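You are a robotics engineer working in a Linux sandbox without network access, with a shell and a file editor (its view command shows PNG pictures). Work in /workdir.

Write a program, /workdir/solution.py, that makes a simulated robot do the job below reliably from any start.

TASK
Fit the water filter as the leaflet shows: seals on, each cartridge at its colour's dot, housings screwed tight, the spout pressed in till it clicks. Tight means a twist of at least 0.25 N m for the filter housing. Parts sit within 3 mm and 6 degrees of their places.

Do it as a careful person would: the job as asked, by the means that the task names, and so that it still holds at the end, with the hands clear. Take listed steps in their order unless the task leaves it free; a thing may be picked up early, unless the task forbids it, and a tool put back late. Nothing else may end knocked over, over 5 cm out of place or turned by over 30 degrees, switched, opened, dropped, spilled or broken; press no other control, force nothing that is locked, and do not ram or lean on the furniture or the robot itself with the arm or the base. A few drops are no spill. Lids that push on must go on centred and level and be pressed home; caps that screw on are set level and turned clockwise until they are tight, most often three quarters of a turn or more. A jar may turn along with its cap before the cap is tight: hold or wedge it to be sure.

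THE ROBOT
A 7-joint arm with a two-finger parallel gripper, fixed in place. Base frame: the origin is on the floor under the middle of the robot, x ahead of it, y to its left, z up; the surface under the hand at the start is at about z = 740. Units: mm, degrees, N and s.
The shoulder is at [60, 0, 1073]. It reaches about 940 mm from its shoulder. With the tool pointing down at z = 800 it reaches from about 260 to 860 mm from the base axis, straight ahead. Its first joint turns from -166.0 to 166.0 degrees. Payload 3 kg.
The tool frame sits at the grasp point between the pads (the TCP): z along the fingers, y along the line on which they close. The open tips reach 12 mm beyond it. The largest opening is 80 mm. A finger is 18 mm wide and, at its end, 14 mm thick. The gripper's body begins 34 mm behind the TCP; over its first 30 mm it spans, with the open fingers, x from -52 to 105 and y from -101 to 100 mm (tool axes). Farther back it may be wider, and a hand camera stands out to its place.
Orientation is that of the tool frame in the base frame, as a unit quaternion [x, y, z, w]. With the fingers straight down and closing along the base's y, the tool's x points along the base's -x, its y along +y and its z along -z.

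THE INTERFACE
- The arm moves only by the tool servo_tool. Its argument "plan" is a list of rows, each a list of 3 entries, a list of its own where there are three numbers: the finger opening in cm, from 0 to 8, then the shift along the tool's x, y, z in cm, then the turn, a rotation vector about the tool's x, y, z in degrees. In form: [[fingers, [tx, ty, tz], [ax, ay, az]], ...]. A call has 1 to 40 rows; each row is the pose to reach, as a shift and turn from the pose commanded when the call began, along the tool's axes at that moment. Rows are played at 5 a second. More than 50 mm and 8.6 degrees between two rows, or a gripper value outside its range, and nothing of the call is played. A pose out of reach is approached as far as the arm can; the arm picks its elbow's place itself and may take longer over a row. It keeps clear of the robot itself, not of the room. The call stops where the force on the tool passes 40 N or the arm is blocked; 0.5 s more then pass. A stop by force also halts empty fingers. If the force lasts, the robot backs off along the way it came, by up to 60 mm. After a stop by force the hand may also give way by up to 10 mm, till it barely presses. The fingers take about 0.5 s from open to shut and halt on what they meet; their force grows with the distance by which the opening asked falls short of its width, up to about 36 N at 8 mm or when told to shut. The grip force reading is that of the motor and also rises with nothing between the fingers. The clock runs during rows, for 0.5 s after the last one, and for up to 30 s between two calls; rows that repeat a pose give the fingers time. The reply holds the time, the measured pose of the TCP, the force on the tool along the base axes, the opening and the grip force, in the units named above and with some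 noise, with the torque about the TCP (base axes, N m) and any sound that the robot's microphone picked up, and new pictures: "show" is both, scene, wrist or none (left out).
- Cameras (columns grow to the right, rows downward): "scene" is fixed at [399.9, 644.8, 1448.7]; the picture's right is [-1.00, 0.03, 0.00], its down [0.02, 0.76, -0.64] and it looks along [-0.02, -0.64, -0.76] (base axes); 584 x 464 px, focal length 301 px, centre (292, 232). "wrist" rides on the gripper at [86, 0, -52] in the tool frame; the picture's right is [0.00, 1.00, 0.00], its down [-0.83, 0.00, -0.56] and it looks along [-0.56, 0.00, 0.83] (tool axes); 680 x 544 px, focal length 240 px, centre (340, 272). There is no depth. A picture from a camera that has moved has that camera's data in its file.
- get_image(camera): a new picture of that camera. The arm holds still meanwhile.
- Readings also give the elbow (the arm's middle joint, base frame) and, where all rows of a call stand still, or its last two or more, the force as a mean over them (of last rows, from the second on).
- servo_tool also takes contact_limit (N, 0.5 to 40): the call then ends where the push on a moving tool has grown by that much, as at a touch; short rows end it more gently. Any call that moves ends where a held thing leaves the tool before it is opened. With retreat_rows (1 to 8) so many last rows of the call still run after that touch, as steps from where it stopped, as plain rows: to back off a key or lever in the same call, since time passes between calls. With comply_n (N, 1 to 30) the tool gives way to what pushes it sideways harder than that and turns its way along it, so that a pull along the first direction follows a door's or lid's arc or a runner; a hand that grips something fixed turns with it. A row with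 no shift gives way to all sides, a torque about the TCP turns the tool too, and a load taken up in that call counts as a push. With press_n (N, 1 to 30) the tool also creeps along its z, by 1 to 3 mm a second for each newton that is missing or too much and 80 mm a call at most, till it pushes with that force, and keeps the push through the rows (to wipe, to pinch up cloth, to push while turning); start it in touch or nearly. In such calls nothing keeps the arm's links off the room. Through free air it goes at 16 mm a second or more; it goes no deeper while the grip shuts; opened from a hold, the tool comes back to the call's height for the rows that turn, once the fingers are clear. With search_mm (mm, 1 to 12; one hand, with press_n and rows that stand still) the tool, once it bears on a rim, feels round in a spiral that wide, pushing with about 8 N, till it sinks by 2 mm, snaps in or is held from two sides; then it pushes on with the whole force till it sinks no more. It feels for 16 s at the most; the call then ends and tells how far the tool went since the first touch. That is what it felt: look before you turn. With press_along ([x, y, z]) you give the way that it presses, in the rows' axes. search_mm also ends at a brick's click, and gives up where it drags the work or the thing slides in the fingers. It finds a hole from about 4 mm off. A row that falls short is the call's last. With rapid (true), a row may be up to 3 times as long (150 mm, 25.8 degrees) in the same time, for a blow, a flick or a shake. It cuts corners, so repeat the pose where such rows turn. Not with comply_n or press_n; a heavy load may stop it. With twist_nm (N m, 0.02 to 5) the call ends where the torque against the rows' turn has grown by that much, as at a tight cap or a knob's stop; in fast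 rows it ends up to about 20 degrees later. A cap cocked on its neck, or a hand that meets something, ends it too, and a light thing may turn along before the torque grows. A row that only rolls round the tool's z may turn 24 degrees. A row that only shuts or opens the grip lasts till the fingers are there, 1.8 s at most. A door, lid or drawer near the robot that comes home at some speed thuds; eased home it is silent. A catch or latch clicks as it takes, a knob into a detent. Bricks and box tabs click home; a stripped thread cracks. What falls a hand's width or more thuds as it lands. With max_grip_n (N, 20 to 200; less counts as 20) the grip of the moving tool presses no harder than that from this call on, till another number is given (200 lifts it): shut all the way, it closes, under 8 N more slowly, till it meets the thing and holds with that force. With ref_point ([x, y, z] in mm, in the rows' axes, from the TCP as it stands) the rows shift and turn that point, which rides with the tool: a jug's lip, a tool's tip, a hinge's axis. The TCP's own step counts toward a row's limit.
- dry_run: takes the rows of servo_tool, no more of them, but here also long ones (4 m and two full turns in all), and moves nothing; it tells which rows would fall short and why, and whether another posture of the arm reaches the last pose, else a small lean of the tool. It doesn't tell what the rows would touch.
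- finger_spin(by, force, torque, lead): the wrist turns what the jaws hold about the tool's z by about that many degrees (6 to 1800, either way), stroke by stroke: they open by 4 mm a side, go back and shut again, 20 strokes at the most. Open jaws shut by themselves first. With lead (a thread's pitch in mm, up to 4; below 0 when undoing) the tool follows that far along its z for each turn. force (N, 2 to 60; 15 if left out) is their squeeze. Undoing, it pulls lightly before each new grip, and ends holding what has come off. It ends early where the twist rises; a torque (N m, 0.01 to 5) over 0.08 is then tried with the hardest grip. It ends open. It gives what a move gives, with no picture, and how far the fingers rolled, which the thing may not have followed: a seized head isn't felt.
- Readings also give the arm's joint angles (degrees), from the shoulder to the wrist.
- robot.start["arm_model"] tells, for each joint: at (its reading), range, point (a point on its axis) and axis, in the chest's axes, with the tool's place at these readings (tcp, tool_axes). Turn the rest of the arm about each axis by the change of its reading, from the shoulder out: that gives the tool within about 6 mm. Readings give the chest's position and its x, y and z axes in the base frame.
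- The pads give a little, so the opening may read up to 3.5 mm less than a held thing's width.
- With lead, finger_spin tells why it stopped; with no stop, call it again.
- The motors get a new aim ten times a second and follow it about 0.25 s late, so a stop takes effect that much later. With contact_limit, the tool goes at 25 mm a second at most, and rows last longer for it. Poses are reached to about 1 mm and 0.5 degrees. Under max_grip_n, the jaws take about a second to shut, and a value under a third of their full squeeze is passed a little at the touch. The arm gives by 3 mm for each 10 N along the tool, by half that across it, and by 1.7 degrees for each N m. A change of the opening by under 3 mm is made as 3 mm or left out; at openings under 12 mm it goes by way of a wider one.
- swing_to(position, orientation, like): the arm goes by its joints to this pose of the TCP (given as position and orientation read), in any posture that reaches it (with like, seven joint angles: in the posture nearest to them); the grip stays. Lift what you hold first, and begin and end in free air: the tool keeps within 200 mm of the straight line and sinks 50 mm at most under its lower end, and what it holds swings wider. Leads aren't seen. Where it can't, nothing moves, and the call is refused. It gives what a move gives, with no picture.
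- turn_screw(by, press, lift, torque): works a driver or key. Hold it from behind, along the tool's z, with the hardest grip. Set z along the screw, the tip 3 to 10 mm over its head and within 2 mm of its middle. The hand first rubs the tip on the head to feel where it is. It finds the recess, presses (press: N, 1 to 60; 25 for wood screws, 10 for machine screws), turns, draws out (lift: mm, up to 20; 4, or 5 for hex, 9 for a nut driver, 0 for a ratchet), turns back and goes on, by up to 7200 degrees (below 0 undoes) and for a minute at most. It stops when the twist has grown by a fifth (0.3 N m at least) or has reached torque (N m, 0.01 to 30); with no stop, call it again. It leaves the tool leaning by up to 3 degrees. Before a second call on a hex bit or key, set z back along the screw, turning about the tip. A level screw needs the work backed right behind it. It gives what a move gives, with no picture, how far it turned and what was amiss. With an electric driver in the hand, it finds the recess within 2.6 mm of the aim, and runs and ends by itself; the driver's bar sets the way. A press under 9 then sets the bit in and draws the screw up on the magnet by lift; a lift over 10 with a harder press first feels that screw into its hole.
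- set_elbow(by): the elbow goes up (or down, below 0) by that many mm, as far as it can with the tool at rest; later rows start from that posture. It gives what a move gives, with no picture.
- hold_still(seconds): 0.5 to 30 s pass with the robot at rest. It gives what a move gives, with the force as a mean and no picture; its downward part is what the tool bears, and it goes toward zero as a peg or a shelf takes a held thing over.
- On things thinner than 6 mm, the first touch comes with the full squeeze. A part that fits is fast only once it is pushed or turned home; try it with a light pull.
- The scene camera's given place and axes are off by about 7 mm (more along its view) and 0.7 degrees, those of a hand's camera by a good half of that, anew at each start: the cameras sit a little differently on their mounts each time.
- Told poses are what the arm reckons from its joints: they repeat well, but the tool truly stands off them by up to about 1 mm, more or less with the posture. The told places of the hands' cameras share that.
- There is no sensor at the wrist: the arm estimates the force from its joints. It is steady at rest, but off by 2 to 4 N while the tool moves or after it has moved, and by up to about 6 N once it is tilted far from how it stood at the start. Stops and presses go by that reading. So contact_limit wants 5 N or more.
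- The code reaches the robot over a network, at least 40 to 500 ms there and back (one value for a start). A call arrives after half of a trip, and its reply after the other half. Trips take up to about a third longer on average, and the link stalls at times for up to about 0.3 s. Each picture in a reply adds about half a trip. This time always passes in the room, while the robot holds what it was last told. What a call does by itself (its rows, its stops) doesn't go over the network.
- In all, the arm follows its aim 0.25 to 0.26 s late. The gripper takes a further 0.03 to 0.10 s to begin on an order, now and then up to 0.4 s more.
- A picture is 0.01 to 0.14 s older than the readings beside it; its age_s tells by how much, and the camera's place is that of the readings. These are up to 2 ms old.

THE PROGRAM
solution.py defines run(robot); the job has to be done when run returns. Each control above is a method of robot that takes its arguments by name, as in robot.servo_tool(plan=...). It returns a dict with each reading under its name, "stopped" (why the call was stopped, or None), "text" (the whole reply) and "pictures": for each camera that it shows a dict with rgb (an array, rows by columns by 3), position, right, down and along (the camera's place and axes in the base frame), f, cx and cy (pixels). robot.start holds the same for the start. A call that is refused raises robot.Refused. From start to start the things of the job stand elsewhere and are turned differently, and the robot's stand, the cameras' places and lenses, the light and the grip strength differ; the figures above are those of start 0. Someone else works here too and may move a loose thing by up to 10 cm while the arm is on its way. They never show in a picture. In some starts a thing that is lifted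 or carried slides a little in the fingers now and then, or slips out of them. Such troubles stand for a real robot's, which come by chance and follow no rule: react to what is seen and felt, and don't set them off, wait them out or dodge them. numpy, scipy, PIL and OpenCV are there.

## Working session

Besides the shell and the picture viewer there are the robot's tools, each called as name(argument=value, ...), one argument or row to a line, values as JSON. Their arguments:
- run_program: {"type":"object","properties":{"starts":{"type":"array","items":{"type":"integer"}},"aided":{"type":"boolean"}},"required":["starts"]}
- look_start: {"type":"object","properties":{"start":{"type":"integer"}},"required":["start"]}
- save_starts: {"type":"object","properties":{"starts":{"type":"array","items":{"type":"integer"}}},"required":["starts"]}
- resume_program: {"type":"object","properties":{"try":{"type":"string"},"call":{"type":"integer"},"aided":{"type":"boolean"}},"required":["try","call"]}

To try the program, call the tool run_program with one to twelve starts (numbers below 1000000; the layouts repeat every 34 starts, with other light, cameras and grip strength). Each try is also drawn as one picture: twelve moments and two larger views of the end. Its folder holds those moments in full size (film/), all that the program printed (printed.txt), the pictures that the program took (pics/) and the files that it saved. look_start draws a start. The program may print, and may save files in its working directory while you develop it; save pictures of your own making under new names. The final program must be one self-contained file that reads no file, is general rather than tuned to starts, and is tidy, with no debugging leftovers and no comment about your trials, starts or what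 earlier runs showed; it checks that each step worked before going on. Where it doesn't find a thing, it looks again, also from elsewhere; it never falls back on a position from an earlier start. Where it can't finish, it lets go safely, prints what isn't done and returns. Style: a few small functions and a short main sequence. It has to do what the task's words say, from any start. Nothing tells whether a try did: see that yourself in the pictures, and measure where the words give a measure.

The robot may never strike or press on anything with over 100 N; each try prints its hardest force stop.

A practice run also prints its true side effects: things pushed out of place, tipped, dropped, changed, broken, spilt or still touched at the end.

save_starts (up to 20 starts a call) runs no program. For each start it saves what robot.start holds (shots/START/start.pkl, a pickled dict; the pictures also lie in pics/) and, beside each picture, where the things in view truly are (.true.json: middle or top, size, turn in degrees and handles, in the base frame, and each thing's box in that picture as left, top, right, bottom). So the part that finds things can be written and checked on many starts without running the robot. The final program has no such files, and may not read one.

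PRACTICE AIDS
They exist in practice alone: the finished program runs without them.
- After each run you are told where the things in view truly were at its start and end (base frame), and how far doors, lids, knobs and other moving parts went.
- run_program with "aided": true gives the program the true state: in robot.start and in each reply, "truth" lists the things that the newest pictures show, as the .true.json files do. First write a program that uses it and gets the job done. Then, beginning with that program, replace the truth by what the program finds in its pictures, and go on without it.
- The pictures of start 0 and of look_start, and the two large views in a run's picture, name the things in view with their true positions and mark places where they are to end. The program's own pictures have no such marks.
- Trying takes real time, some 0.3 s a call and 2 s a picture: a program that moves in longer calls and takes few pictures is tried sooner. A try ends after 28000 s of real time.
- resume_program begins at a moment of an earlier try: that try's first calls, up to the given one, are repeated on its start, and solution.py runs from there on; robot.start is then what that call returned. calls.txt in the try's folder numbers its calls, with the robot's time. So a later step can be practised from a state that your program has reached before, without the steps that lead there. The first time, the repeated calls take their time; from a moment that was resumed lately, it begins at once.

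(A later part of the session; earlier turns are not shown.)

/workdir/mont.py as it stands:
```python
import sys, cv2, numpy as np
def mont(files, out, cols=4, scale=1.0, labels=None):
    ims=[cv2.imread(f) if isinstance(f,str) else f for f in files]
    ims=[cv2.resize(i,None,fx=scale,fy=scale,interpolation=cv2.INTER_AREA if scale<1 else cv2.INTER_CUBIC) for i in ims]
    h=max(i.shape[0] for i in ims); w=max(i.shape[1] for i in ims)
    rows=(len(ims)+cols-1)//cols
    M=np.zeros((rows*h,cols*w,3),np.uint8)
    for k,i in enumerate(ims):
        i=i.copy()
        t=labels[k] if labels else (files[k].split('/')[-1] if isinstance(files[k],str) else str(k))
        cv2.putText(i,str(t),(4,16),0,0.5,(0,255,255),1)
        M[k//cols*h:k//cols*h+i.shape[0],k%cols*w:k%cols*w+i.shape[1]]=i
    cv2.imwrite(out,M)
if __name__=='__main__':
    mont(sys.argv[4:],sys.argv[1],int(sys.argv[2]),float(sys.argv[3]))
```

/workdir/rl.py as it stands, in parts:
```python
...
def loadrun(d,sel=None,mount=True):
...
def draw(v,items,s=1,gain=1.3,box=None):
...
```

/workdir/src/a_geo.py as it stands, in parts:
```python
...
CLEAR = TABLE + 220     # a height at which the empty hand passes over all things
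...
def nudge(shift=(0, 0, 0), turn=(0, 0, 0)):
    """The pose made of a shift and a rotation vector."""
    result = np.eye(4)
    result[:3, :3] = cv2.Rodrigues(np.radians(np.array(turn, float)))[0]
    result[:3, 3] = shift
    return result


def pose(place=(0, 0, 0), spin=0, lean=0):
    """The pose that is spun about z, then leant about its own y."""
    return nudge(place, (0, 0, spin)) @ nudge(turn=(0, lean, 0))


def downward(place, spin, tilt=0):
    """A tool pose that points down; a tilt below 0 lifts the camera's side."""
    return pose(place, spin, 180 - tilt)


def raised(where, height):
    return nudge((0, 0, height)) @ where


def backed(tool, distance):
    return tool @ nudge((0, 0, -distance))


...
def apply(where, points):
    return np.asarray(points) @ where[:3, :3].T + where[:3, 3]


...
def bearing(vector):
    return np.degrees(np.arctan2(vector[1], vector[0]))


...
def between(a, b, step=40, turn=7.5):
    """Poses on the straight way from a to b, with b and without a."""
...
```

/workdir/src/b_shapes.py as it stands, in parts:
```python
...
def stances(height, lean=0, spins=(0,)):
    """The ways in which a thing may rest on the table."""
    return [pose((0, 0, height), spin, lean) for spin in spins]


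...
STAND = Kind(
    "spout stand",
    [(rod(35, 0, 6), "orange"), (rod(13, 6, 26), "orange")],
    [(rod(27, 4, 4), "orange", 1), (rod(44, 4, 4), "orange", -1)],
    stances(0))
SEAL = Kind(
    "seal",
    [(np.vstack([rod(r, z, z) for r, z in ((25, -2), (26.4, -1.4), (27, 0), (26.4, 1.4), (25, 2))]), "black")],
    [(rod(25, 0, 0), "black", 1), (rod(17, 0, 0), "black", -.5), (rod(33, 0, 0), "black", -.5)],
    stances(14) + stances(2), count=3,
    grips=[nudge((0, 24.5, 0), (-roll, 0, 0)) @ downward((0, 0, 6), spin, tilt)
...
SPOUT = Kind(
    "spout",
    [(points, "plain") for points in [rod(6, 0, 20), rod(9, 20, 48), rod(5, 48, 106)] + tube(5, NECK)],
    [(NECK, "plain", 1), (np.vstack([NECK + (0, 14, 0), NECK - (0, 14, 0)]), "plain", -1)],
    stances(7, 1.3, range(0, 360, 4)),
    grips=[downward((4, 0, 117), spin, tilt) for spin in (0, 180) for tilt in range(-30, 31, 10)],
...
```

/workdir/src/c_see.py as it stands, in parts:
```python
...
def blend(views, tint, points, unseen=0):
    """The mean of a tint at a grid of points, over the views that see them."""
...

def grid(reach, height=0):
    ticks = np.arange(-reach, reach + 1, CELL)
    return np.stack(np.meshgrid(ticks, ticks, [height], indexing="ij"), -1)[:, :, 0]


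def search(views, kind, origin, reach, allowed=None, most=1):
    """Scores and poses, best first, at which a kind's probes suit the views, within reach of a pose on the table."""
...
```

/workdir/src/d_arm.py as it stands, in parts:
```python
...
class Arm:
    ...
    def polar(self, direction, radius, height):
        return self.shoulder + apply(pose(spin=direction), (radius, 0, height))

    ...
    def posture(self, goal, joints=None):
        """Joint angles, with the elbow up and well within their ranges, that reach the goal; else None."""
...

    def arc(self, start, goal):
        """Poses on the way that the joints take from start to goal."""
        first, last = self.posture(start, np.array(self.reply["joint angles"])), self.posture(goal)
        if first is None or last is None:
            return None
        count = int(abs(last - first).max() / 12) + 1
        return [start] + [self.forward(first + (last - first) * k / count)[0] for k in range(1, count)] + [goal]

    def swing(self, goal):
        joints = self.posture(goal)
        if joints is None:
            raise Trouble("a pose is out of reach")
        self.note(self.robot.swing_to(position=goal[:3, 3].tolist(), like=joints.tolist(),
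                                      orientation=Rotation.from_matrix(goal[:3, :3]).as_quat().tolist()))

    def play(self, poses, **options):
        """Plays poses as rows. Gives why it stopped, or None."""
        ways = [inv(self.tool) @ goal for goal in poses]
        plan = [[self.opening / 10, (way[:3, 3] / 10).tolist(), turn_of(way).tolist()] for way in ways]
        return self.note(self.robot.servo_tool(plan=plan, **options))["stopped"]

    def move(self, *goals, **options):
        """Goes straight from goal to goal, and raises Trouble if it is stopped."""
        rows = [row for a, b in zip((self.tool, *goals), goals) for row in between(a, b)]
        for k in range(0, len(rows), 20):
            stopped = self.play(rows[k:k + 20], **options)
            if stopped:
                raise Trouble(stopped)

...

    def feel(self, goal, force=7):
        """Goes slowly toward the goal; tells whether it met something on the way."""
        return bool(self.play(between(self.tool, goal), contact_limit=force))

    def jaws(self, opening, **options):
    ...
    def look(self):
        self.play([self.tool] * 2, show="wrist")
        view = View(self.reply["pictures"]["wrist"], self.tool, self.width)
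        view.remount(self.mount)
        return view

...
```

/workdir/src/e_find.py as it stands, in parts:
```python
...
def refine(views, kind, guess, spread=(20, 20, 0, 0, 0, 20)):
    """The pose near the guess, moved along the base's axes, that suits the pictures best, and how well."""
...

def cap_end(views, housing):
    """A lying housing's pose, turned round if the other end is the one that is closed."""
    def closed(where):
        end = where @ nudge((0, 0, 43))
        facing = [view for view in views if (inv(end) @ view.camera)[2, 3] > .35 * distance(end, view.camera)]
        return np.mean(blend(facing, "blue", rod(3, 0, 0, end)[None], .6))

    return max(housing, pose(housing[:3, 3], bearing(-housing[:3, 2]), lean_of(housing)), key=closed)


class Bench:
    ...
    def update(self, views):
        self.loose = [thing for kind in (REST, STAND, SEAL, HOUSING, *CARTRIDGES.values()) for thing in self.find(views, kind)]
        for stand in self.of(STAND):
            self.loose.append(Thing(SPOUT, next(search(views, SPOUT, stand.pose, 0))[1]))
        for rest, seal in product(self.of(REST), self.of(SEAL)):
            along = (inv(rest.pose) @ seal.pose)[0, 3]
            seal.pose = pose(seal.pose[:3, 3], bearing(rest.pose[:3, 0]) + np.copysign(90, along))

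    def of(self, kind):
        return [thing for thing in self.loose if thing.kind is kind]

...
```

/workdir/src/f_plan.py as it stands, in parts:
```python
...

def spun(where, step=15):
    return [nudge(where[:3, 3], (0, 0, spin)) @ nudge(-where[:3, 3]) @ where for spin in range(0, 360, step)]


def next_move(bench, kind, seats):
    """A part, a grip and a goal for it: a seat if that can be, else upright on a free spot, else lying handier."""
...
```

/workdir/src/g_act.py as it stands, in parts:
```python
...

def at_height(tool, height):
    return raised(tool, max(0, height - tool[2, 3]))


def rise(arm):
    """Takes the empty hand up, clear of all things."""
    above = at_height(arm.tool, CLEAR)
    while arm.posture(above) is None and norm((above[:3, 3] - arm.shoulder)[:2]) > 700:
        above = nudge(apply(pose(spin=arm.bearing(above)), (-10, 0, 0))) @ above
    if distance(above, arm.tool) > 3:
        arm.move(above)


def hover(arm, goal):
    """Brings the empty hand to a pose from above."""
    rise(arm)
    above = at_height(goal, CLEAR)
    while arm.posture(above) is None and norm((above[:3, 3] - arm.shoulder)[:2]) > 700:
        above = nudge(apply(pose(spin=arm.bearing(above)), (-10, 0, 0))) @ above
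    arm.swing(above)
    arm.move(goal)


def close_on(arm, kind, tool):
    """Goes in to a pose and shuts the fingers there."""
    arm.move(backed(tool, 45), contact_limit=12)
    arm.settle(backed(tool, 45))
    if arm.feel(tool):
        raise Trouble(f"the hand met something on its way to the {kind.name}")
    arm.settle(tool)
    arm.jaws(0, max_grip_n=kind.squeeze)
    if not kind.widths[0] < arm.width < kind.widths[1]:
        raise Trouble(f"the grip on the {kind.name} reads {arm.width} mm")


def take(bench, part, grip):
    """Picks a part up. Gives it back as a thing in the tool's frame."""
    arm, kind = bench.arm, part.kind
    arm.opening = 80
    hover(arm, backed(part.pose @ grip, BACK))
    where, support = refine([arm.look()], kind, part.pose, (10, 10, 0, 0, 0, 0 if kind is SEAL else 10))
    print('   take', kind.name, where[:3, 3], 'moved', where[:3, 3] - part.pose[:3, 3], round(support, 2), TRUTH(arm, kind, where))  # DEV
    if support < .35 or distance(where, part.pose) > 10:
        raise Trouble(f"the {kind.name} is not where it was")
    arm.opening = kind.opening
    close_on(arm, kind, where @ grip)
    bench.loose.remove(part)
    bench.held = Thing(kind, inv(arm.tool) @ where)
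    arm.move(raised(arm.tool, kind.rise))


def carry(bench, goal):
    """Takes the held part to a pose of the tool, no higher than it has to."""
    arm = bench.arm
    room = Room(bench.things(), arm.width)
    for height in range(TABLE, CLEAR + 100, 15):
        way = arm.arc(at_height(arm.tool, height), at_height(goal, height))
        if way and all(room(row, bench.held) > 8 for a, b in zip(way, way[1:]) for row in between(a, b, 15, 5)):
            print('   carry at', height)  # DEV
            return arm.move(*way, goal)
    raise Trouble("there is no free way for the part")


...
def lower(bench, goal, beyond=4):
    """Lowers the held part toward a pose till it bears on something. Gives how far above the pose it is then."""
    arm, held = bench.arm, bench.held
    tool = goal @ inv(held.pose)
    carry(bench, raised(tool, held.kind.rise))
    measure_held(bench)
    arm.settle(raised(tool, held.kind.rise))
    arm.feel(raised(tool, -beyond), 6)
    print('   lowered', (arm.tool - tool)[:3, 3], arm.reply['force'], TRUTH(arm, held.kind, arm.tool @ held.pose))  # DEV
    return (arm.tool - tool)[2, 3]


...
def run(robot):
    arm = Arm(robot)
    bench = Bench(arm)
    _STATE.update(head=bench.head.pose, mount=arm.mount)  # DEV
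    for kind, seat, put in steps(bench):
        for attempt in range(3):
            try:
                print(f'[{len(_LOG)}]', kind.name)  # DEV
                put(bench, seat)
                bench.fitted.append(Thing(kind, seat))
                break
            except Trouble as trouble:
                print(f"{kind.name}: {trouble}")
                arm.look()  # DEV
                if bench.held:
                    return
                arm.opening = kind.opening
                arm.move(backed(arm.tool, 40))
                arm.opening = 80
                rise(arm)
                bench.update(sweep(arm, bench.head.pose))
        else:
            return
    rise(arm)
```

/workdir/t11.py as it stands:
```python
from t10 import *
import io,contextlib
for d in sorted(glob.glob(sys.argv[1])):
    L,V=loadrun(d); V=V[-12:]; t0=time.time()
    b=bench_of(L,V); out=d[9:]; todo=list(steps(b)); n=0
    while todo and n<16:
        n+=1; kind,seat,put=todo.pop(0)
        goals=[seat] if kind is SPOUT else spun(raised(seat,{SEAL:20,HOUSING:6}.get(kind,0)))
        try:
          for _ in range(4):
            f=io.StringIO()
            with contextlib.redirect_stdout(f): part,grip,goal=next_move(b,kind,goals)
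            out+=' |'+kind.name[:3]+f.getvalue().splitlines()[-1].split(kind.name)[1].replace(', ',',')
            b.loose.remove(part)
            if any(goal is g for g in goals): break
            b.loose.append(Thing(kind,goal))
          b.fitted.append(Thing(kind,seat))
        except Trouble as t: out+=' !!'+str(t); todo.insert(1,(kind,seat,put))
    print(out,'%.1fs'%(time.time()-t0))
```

View /workdir/v/a.png

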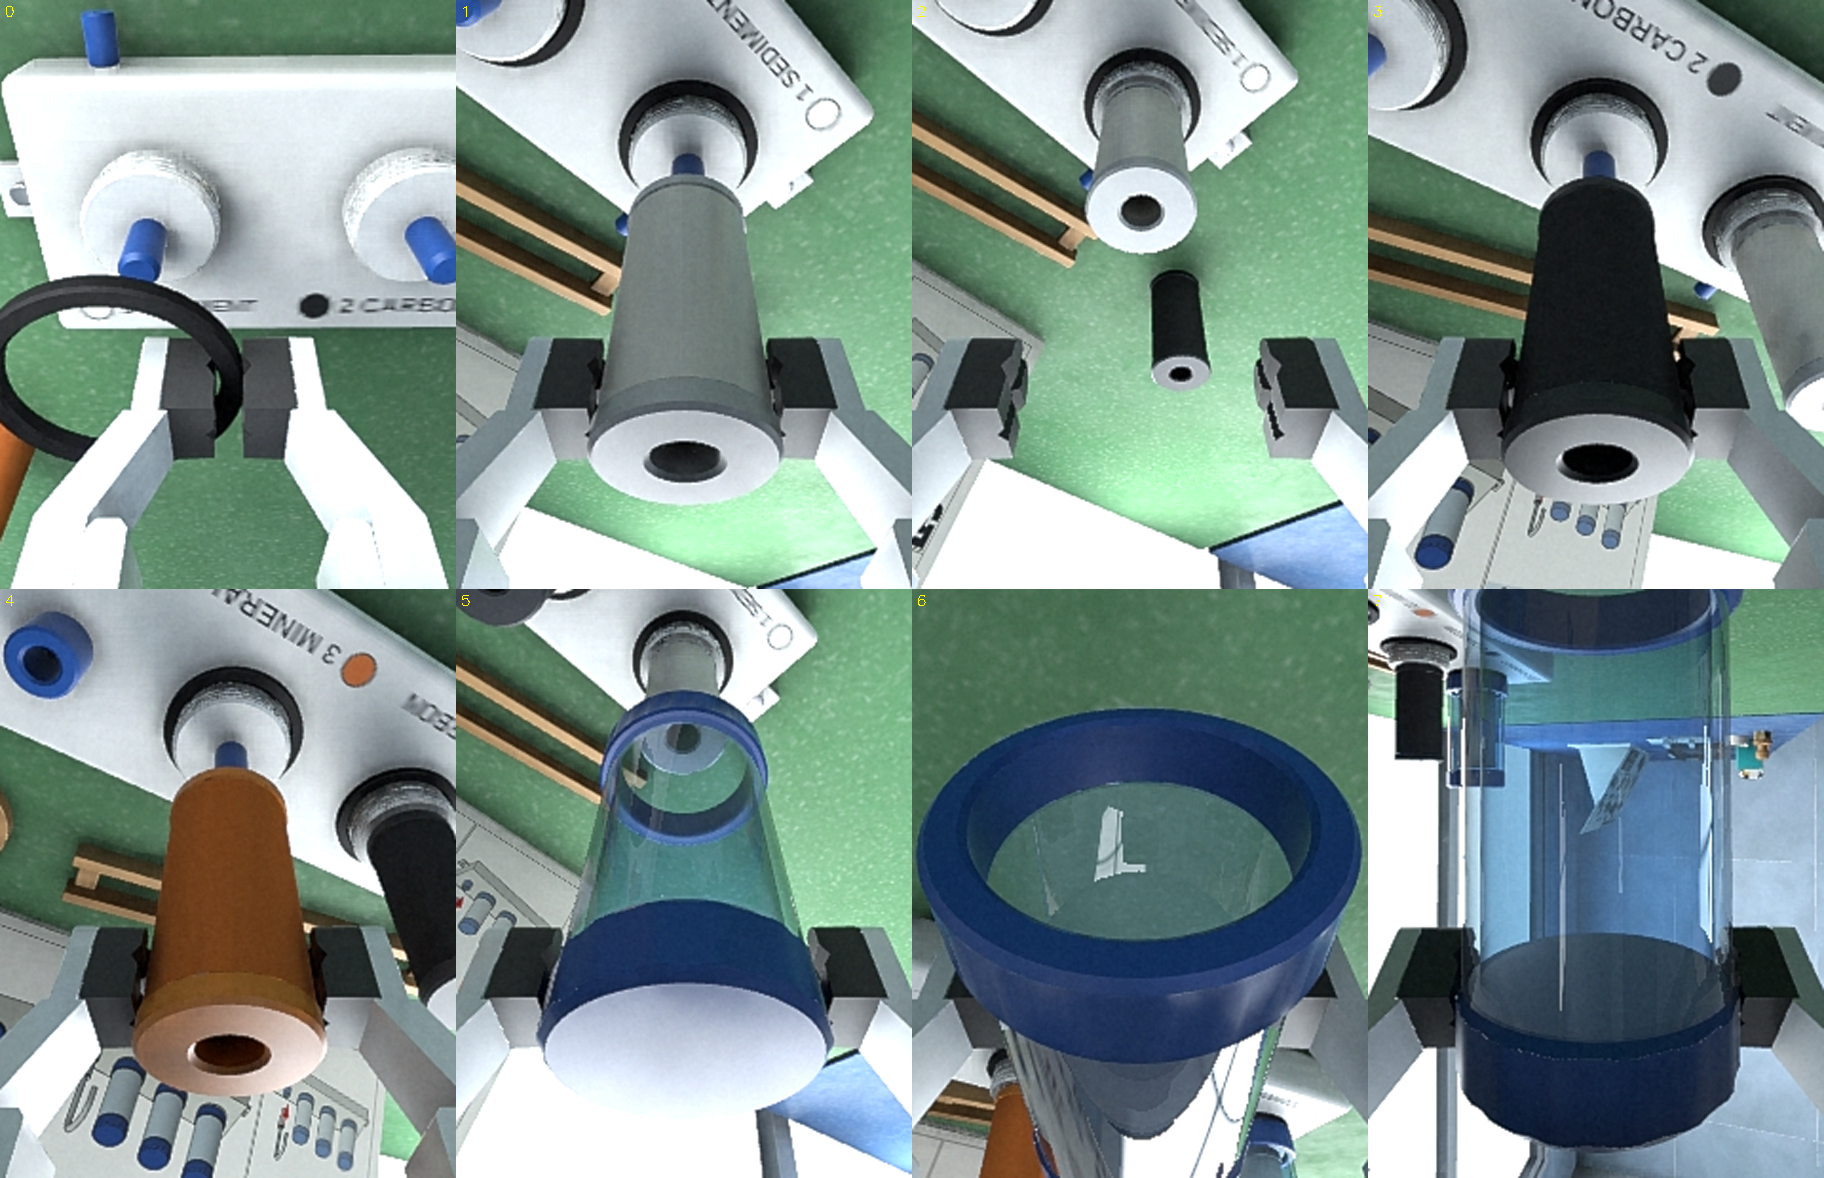

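```bash
cd /workdir && cat > t21.py <<'EOF'
from rl import *
L,V=loadrun('runs/016_start4',lambda k,n,N:n in (327,344,361))
print(np.array(L['start']['arm_model']['range']).tolist())
def score(views,kind,where): return sum(w*blend(views,t,apply(where,p)[None]).mean() for p,t,w in kind.probes)
ims=[]
for v in V:
    st=[t for t in v.truth if t['name'].endswith('stand')][0]; sp=[t for t in v.truth if t['name'].endswith('spout')][0]
    w,s=refine([v],STAND,pose((st['centre'][0]+3,st['centre'][1]-3,740)),(10,10,0,0,0,0))
    sc=[(score([v],SPOUT,w@pose((0,0,7),a,1.3)),a) for a in range(360)]
    b=max(sc); print(w[:3,3]-st['centre'],s,b,(sp['yaw']-90)%360,[round(x[0],2) for x in sc[b[1]-8:b[1]+9]])
    sw=w@pose((0,0,7),b[1],1.3)
    w2,s2=refine([v],SPOUT,sw,(0,0,0,0,0,10)); print('  ',bearing(w2[:3,0])%360,s2)
    ims.append(draw(v,[(STAND,w),(SPOUT,sw)],3,box=(250,130,430,400)))
mont(ims,'v/a.png',3)
EOF
python t21.py
```

```text
[[-164.0, 164.0], [-99.0, 99.0], [-164.0, 164.0], [6.0, 174.0], [-164.0, 164.0], [-33.0, 179.0], [-209.0, 119.0]]
[  0.02   0.89 -14.  ] 0.8208955223880597 (np.float32(0.6124793), 215) 213.0 [np.float32(0.57), np.float32(0.55), np.float32(0.51), np.float32(0.54), np.float32(0.52), np.float32(0.57), np.float32(0.57), np.float32(0.57), np.float32(0.61), np.float32(0.58), np.float32(0.57), np.float32(0.5), np.float32(0.54), np.float32(0.53), np.float32(0.49), np.float32(0.48), np.float32(0.48)]
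   216.0228975292975 0.23076923076923078
[  0.04   1.04 -14.  ] 0.7761194029850746 (np.float32(0.6802392), 213) 213.0 [np.float32(0.45), np.float32(0.47), np.float32(0.48), np.float32(0.48), np.float32(0.5), np.float32(0.57), np.float32(0.64), np.float32(0.67), np.float32(0.68), np.float32(0.67), np.float32(0.6), np.float32(0.48), np.float32(0.48), np.float32(0.4), np.float32(0.46), np.float32(0.48), np.float32(0.55)]
   215.59838482498645 0.2097902097902098
[ -0.1    1.11 -14.  ] 0.8059701492537313 (np.float32(0.67781514), 212) 213.0 [np.float32(0.43), np.float32(0.45), np.float32(0.47), np.float32(0.48), np.float32(0.48), np.float32(0.5), np.float32(0.57), np.float32(0.67), np.float32(0.68), np.float32(0.67), np.float32(0.67), np.float32(0.63), np.float32(0.5), np.float32(0.48), np.float32(0.45), np.float32(0.48), np.float32(0.48)]
   211.27777684218702 0.21481481481481482
```

```bash
cd /workdir && python - <<'EOF'
import re
def sub(f,a,b):
    s=open(f).read(); assert s.count(a)==1,(f,a,s.count(a)); open(f,'w').write(s.replace(a,b))
sub('src/c_see.py','''def grid(reach, height=0):''','''def likeness(views, kind, where):
    """How well a kind's probes suit the views at a pose."""
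    return sum(weight * blend(views, tint, apply(where, points)[None]).mean() for points, tint, weight in kind.probes)


def grid(reach, height=0):''')
sub('src/d_arm.py','''    def arc(self, start, goal):''','''    def aloft(self, tool, height=CLEAR):
        """A pose above a pose, and as much nearer and more upright as it has to be for the arm to reach it."""
        above = raised(tool, max(0, height - tool[2, 3]))
        easy = downward(self.polar(self.bearing(tool), 560, above[2, 3]), bearing(tool[:3, 1]) - 90)
        return next((row for row in [above] + between(above, easy, 15, 5) if self.posture(row) is not None), easy)

    def arc(self, start, goal):''')
sub('src/d_arm.py','''        return bool(self.play(between(self.tool, goal), contact_limit=force))
''','''        return bool(self.play(between(self.tool, goal, step), contact_limit=force))

    def rise(self):
        if self.tool[2, 3] < CLEAR - 3:
            self.move(self.aloft(self.tool))

    def hover(self, goal):
        """Brings the empty hand to a pose from above."""
        self.rise()
        self.swing(self.aloft(goal))
        self.move(goal)
''')
sub('src/d_arm.py','def feel(self, goal, force=7):','def feel(self, goal, force=7, step=40):')
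sub('src/e_find.py','''def cap_end(''','''def spout_in(views, stand):
    """The pose of the spout, if it is upright in a stand of this pose."""
    return max(spun(stand @ SPOUT.stances[0], 1), key=partial(likeness, views, SPOUT))


def cap_end(''')
sub('src/e_find.py','next(search(views, SPOUT, stand.pose, 0))[1]','spout_in(views, stand.pose)')
s=open('src/f_plan.py').read()
sp='''def spun(where, step=15):
    return [nudge(where[:3, 3], (0, 0, spin)) @ nudge(-where[:3, 3]) @ where for spin in range(0, 360, step)]


'''
sub('src/f_plan.py',sp,'')
sub('src/a_geo.py','def backed(',sp+'def backed(')
s=open('src/g_act.py').read()
a=s.index('def at_height'); b=s.index('def close_on')
s=s[:a]+s[b:]
s=s.replace('hover(arm, ','arm.hover(').replace('rise(arm)','arm.rise()').replace('at_height(arm.tool, height), at_height(goal, height)','arm.aloft(arm.tool, height), arm.aloft(goal, height)')
s=s.replace('''    where, support = refine([arm.look()], kind, part.pose, (10, 10, 0, 0, 0, 0 if kind is SEAL else 10))
''','''    views = [arm.look()]
    if kind is SPOUT:
        stand, support = refine(views, STAND, bench.of(STAND)[0].pose, (10, 10, 0, 0, 0, 0))
        where = spout_in(views, stand)
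    else:
        where, support = refine(views, kind, part.pose, (10, 10, 0, 0, 0, 0 if kind is SEAL else 10))
''')
s=s.replace('''    arm.feel(raised(tool, -beyond), 6)
''','''    arm.feel(raised(tool, 8), 6) or arm.feel(raised(tool, -beyond), 6, 1.5)
''')
s=s.replace('''    arm.move(raised(arm.tool, kind.rise))
''','''    arm.look()  # DEV
    arm.move(raised(arm.tool, kind.rise))
''')
s=s.replace('''                arm.look()  # DEV
                if bench.held:
                    return
''','''                arm.look()  # DEV
                if bench.held:
                    arm.robot.hold_still(seconds=2)
                    arm.look()  # DEV
                    if arm.width > 2:
                        return
                    bench.held = None
''')
open('src/g_act.py','w').write(s)
EOF
./build.sh && python t11.py 'runs/015_start0'
```

```text
start0 |sea 3.2 26 [(0,164),(0,157)] |sea 8.3 54 [(5,173),(5,174)] |sea 3.1 26 [(0,167),(0,167)] |whi 0.4 48 [(0,55),(0,50)] |bla 0.1 48 [(0,41),(0,42)] |ora 0.4 48 [(0,56),(0,50)] |hou 86.3 148 [(46,122),(45,111)] |hou 0.2 48 [(0,51),(0,50)] |hou 56.9 148 [(46,293),(45,114)] |hou 0.2 48 [(0,39),(0,42)] |hou 7.6 16 [(1,182),(1,110)] |hou 56.9 148 [(46,294),(45,109)] |hou 0.2 48 [(0,49),(0,50)] |spo 6.7 4 [(1,92),(0,357)] 22.9s
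```

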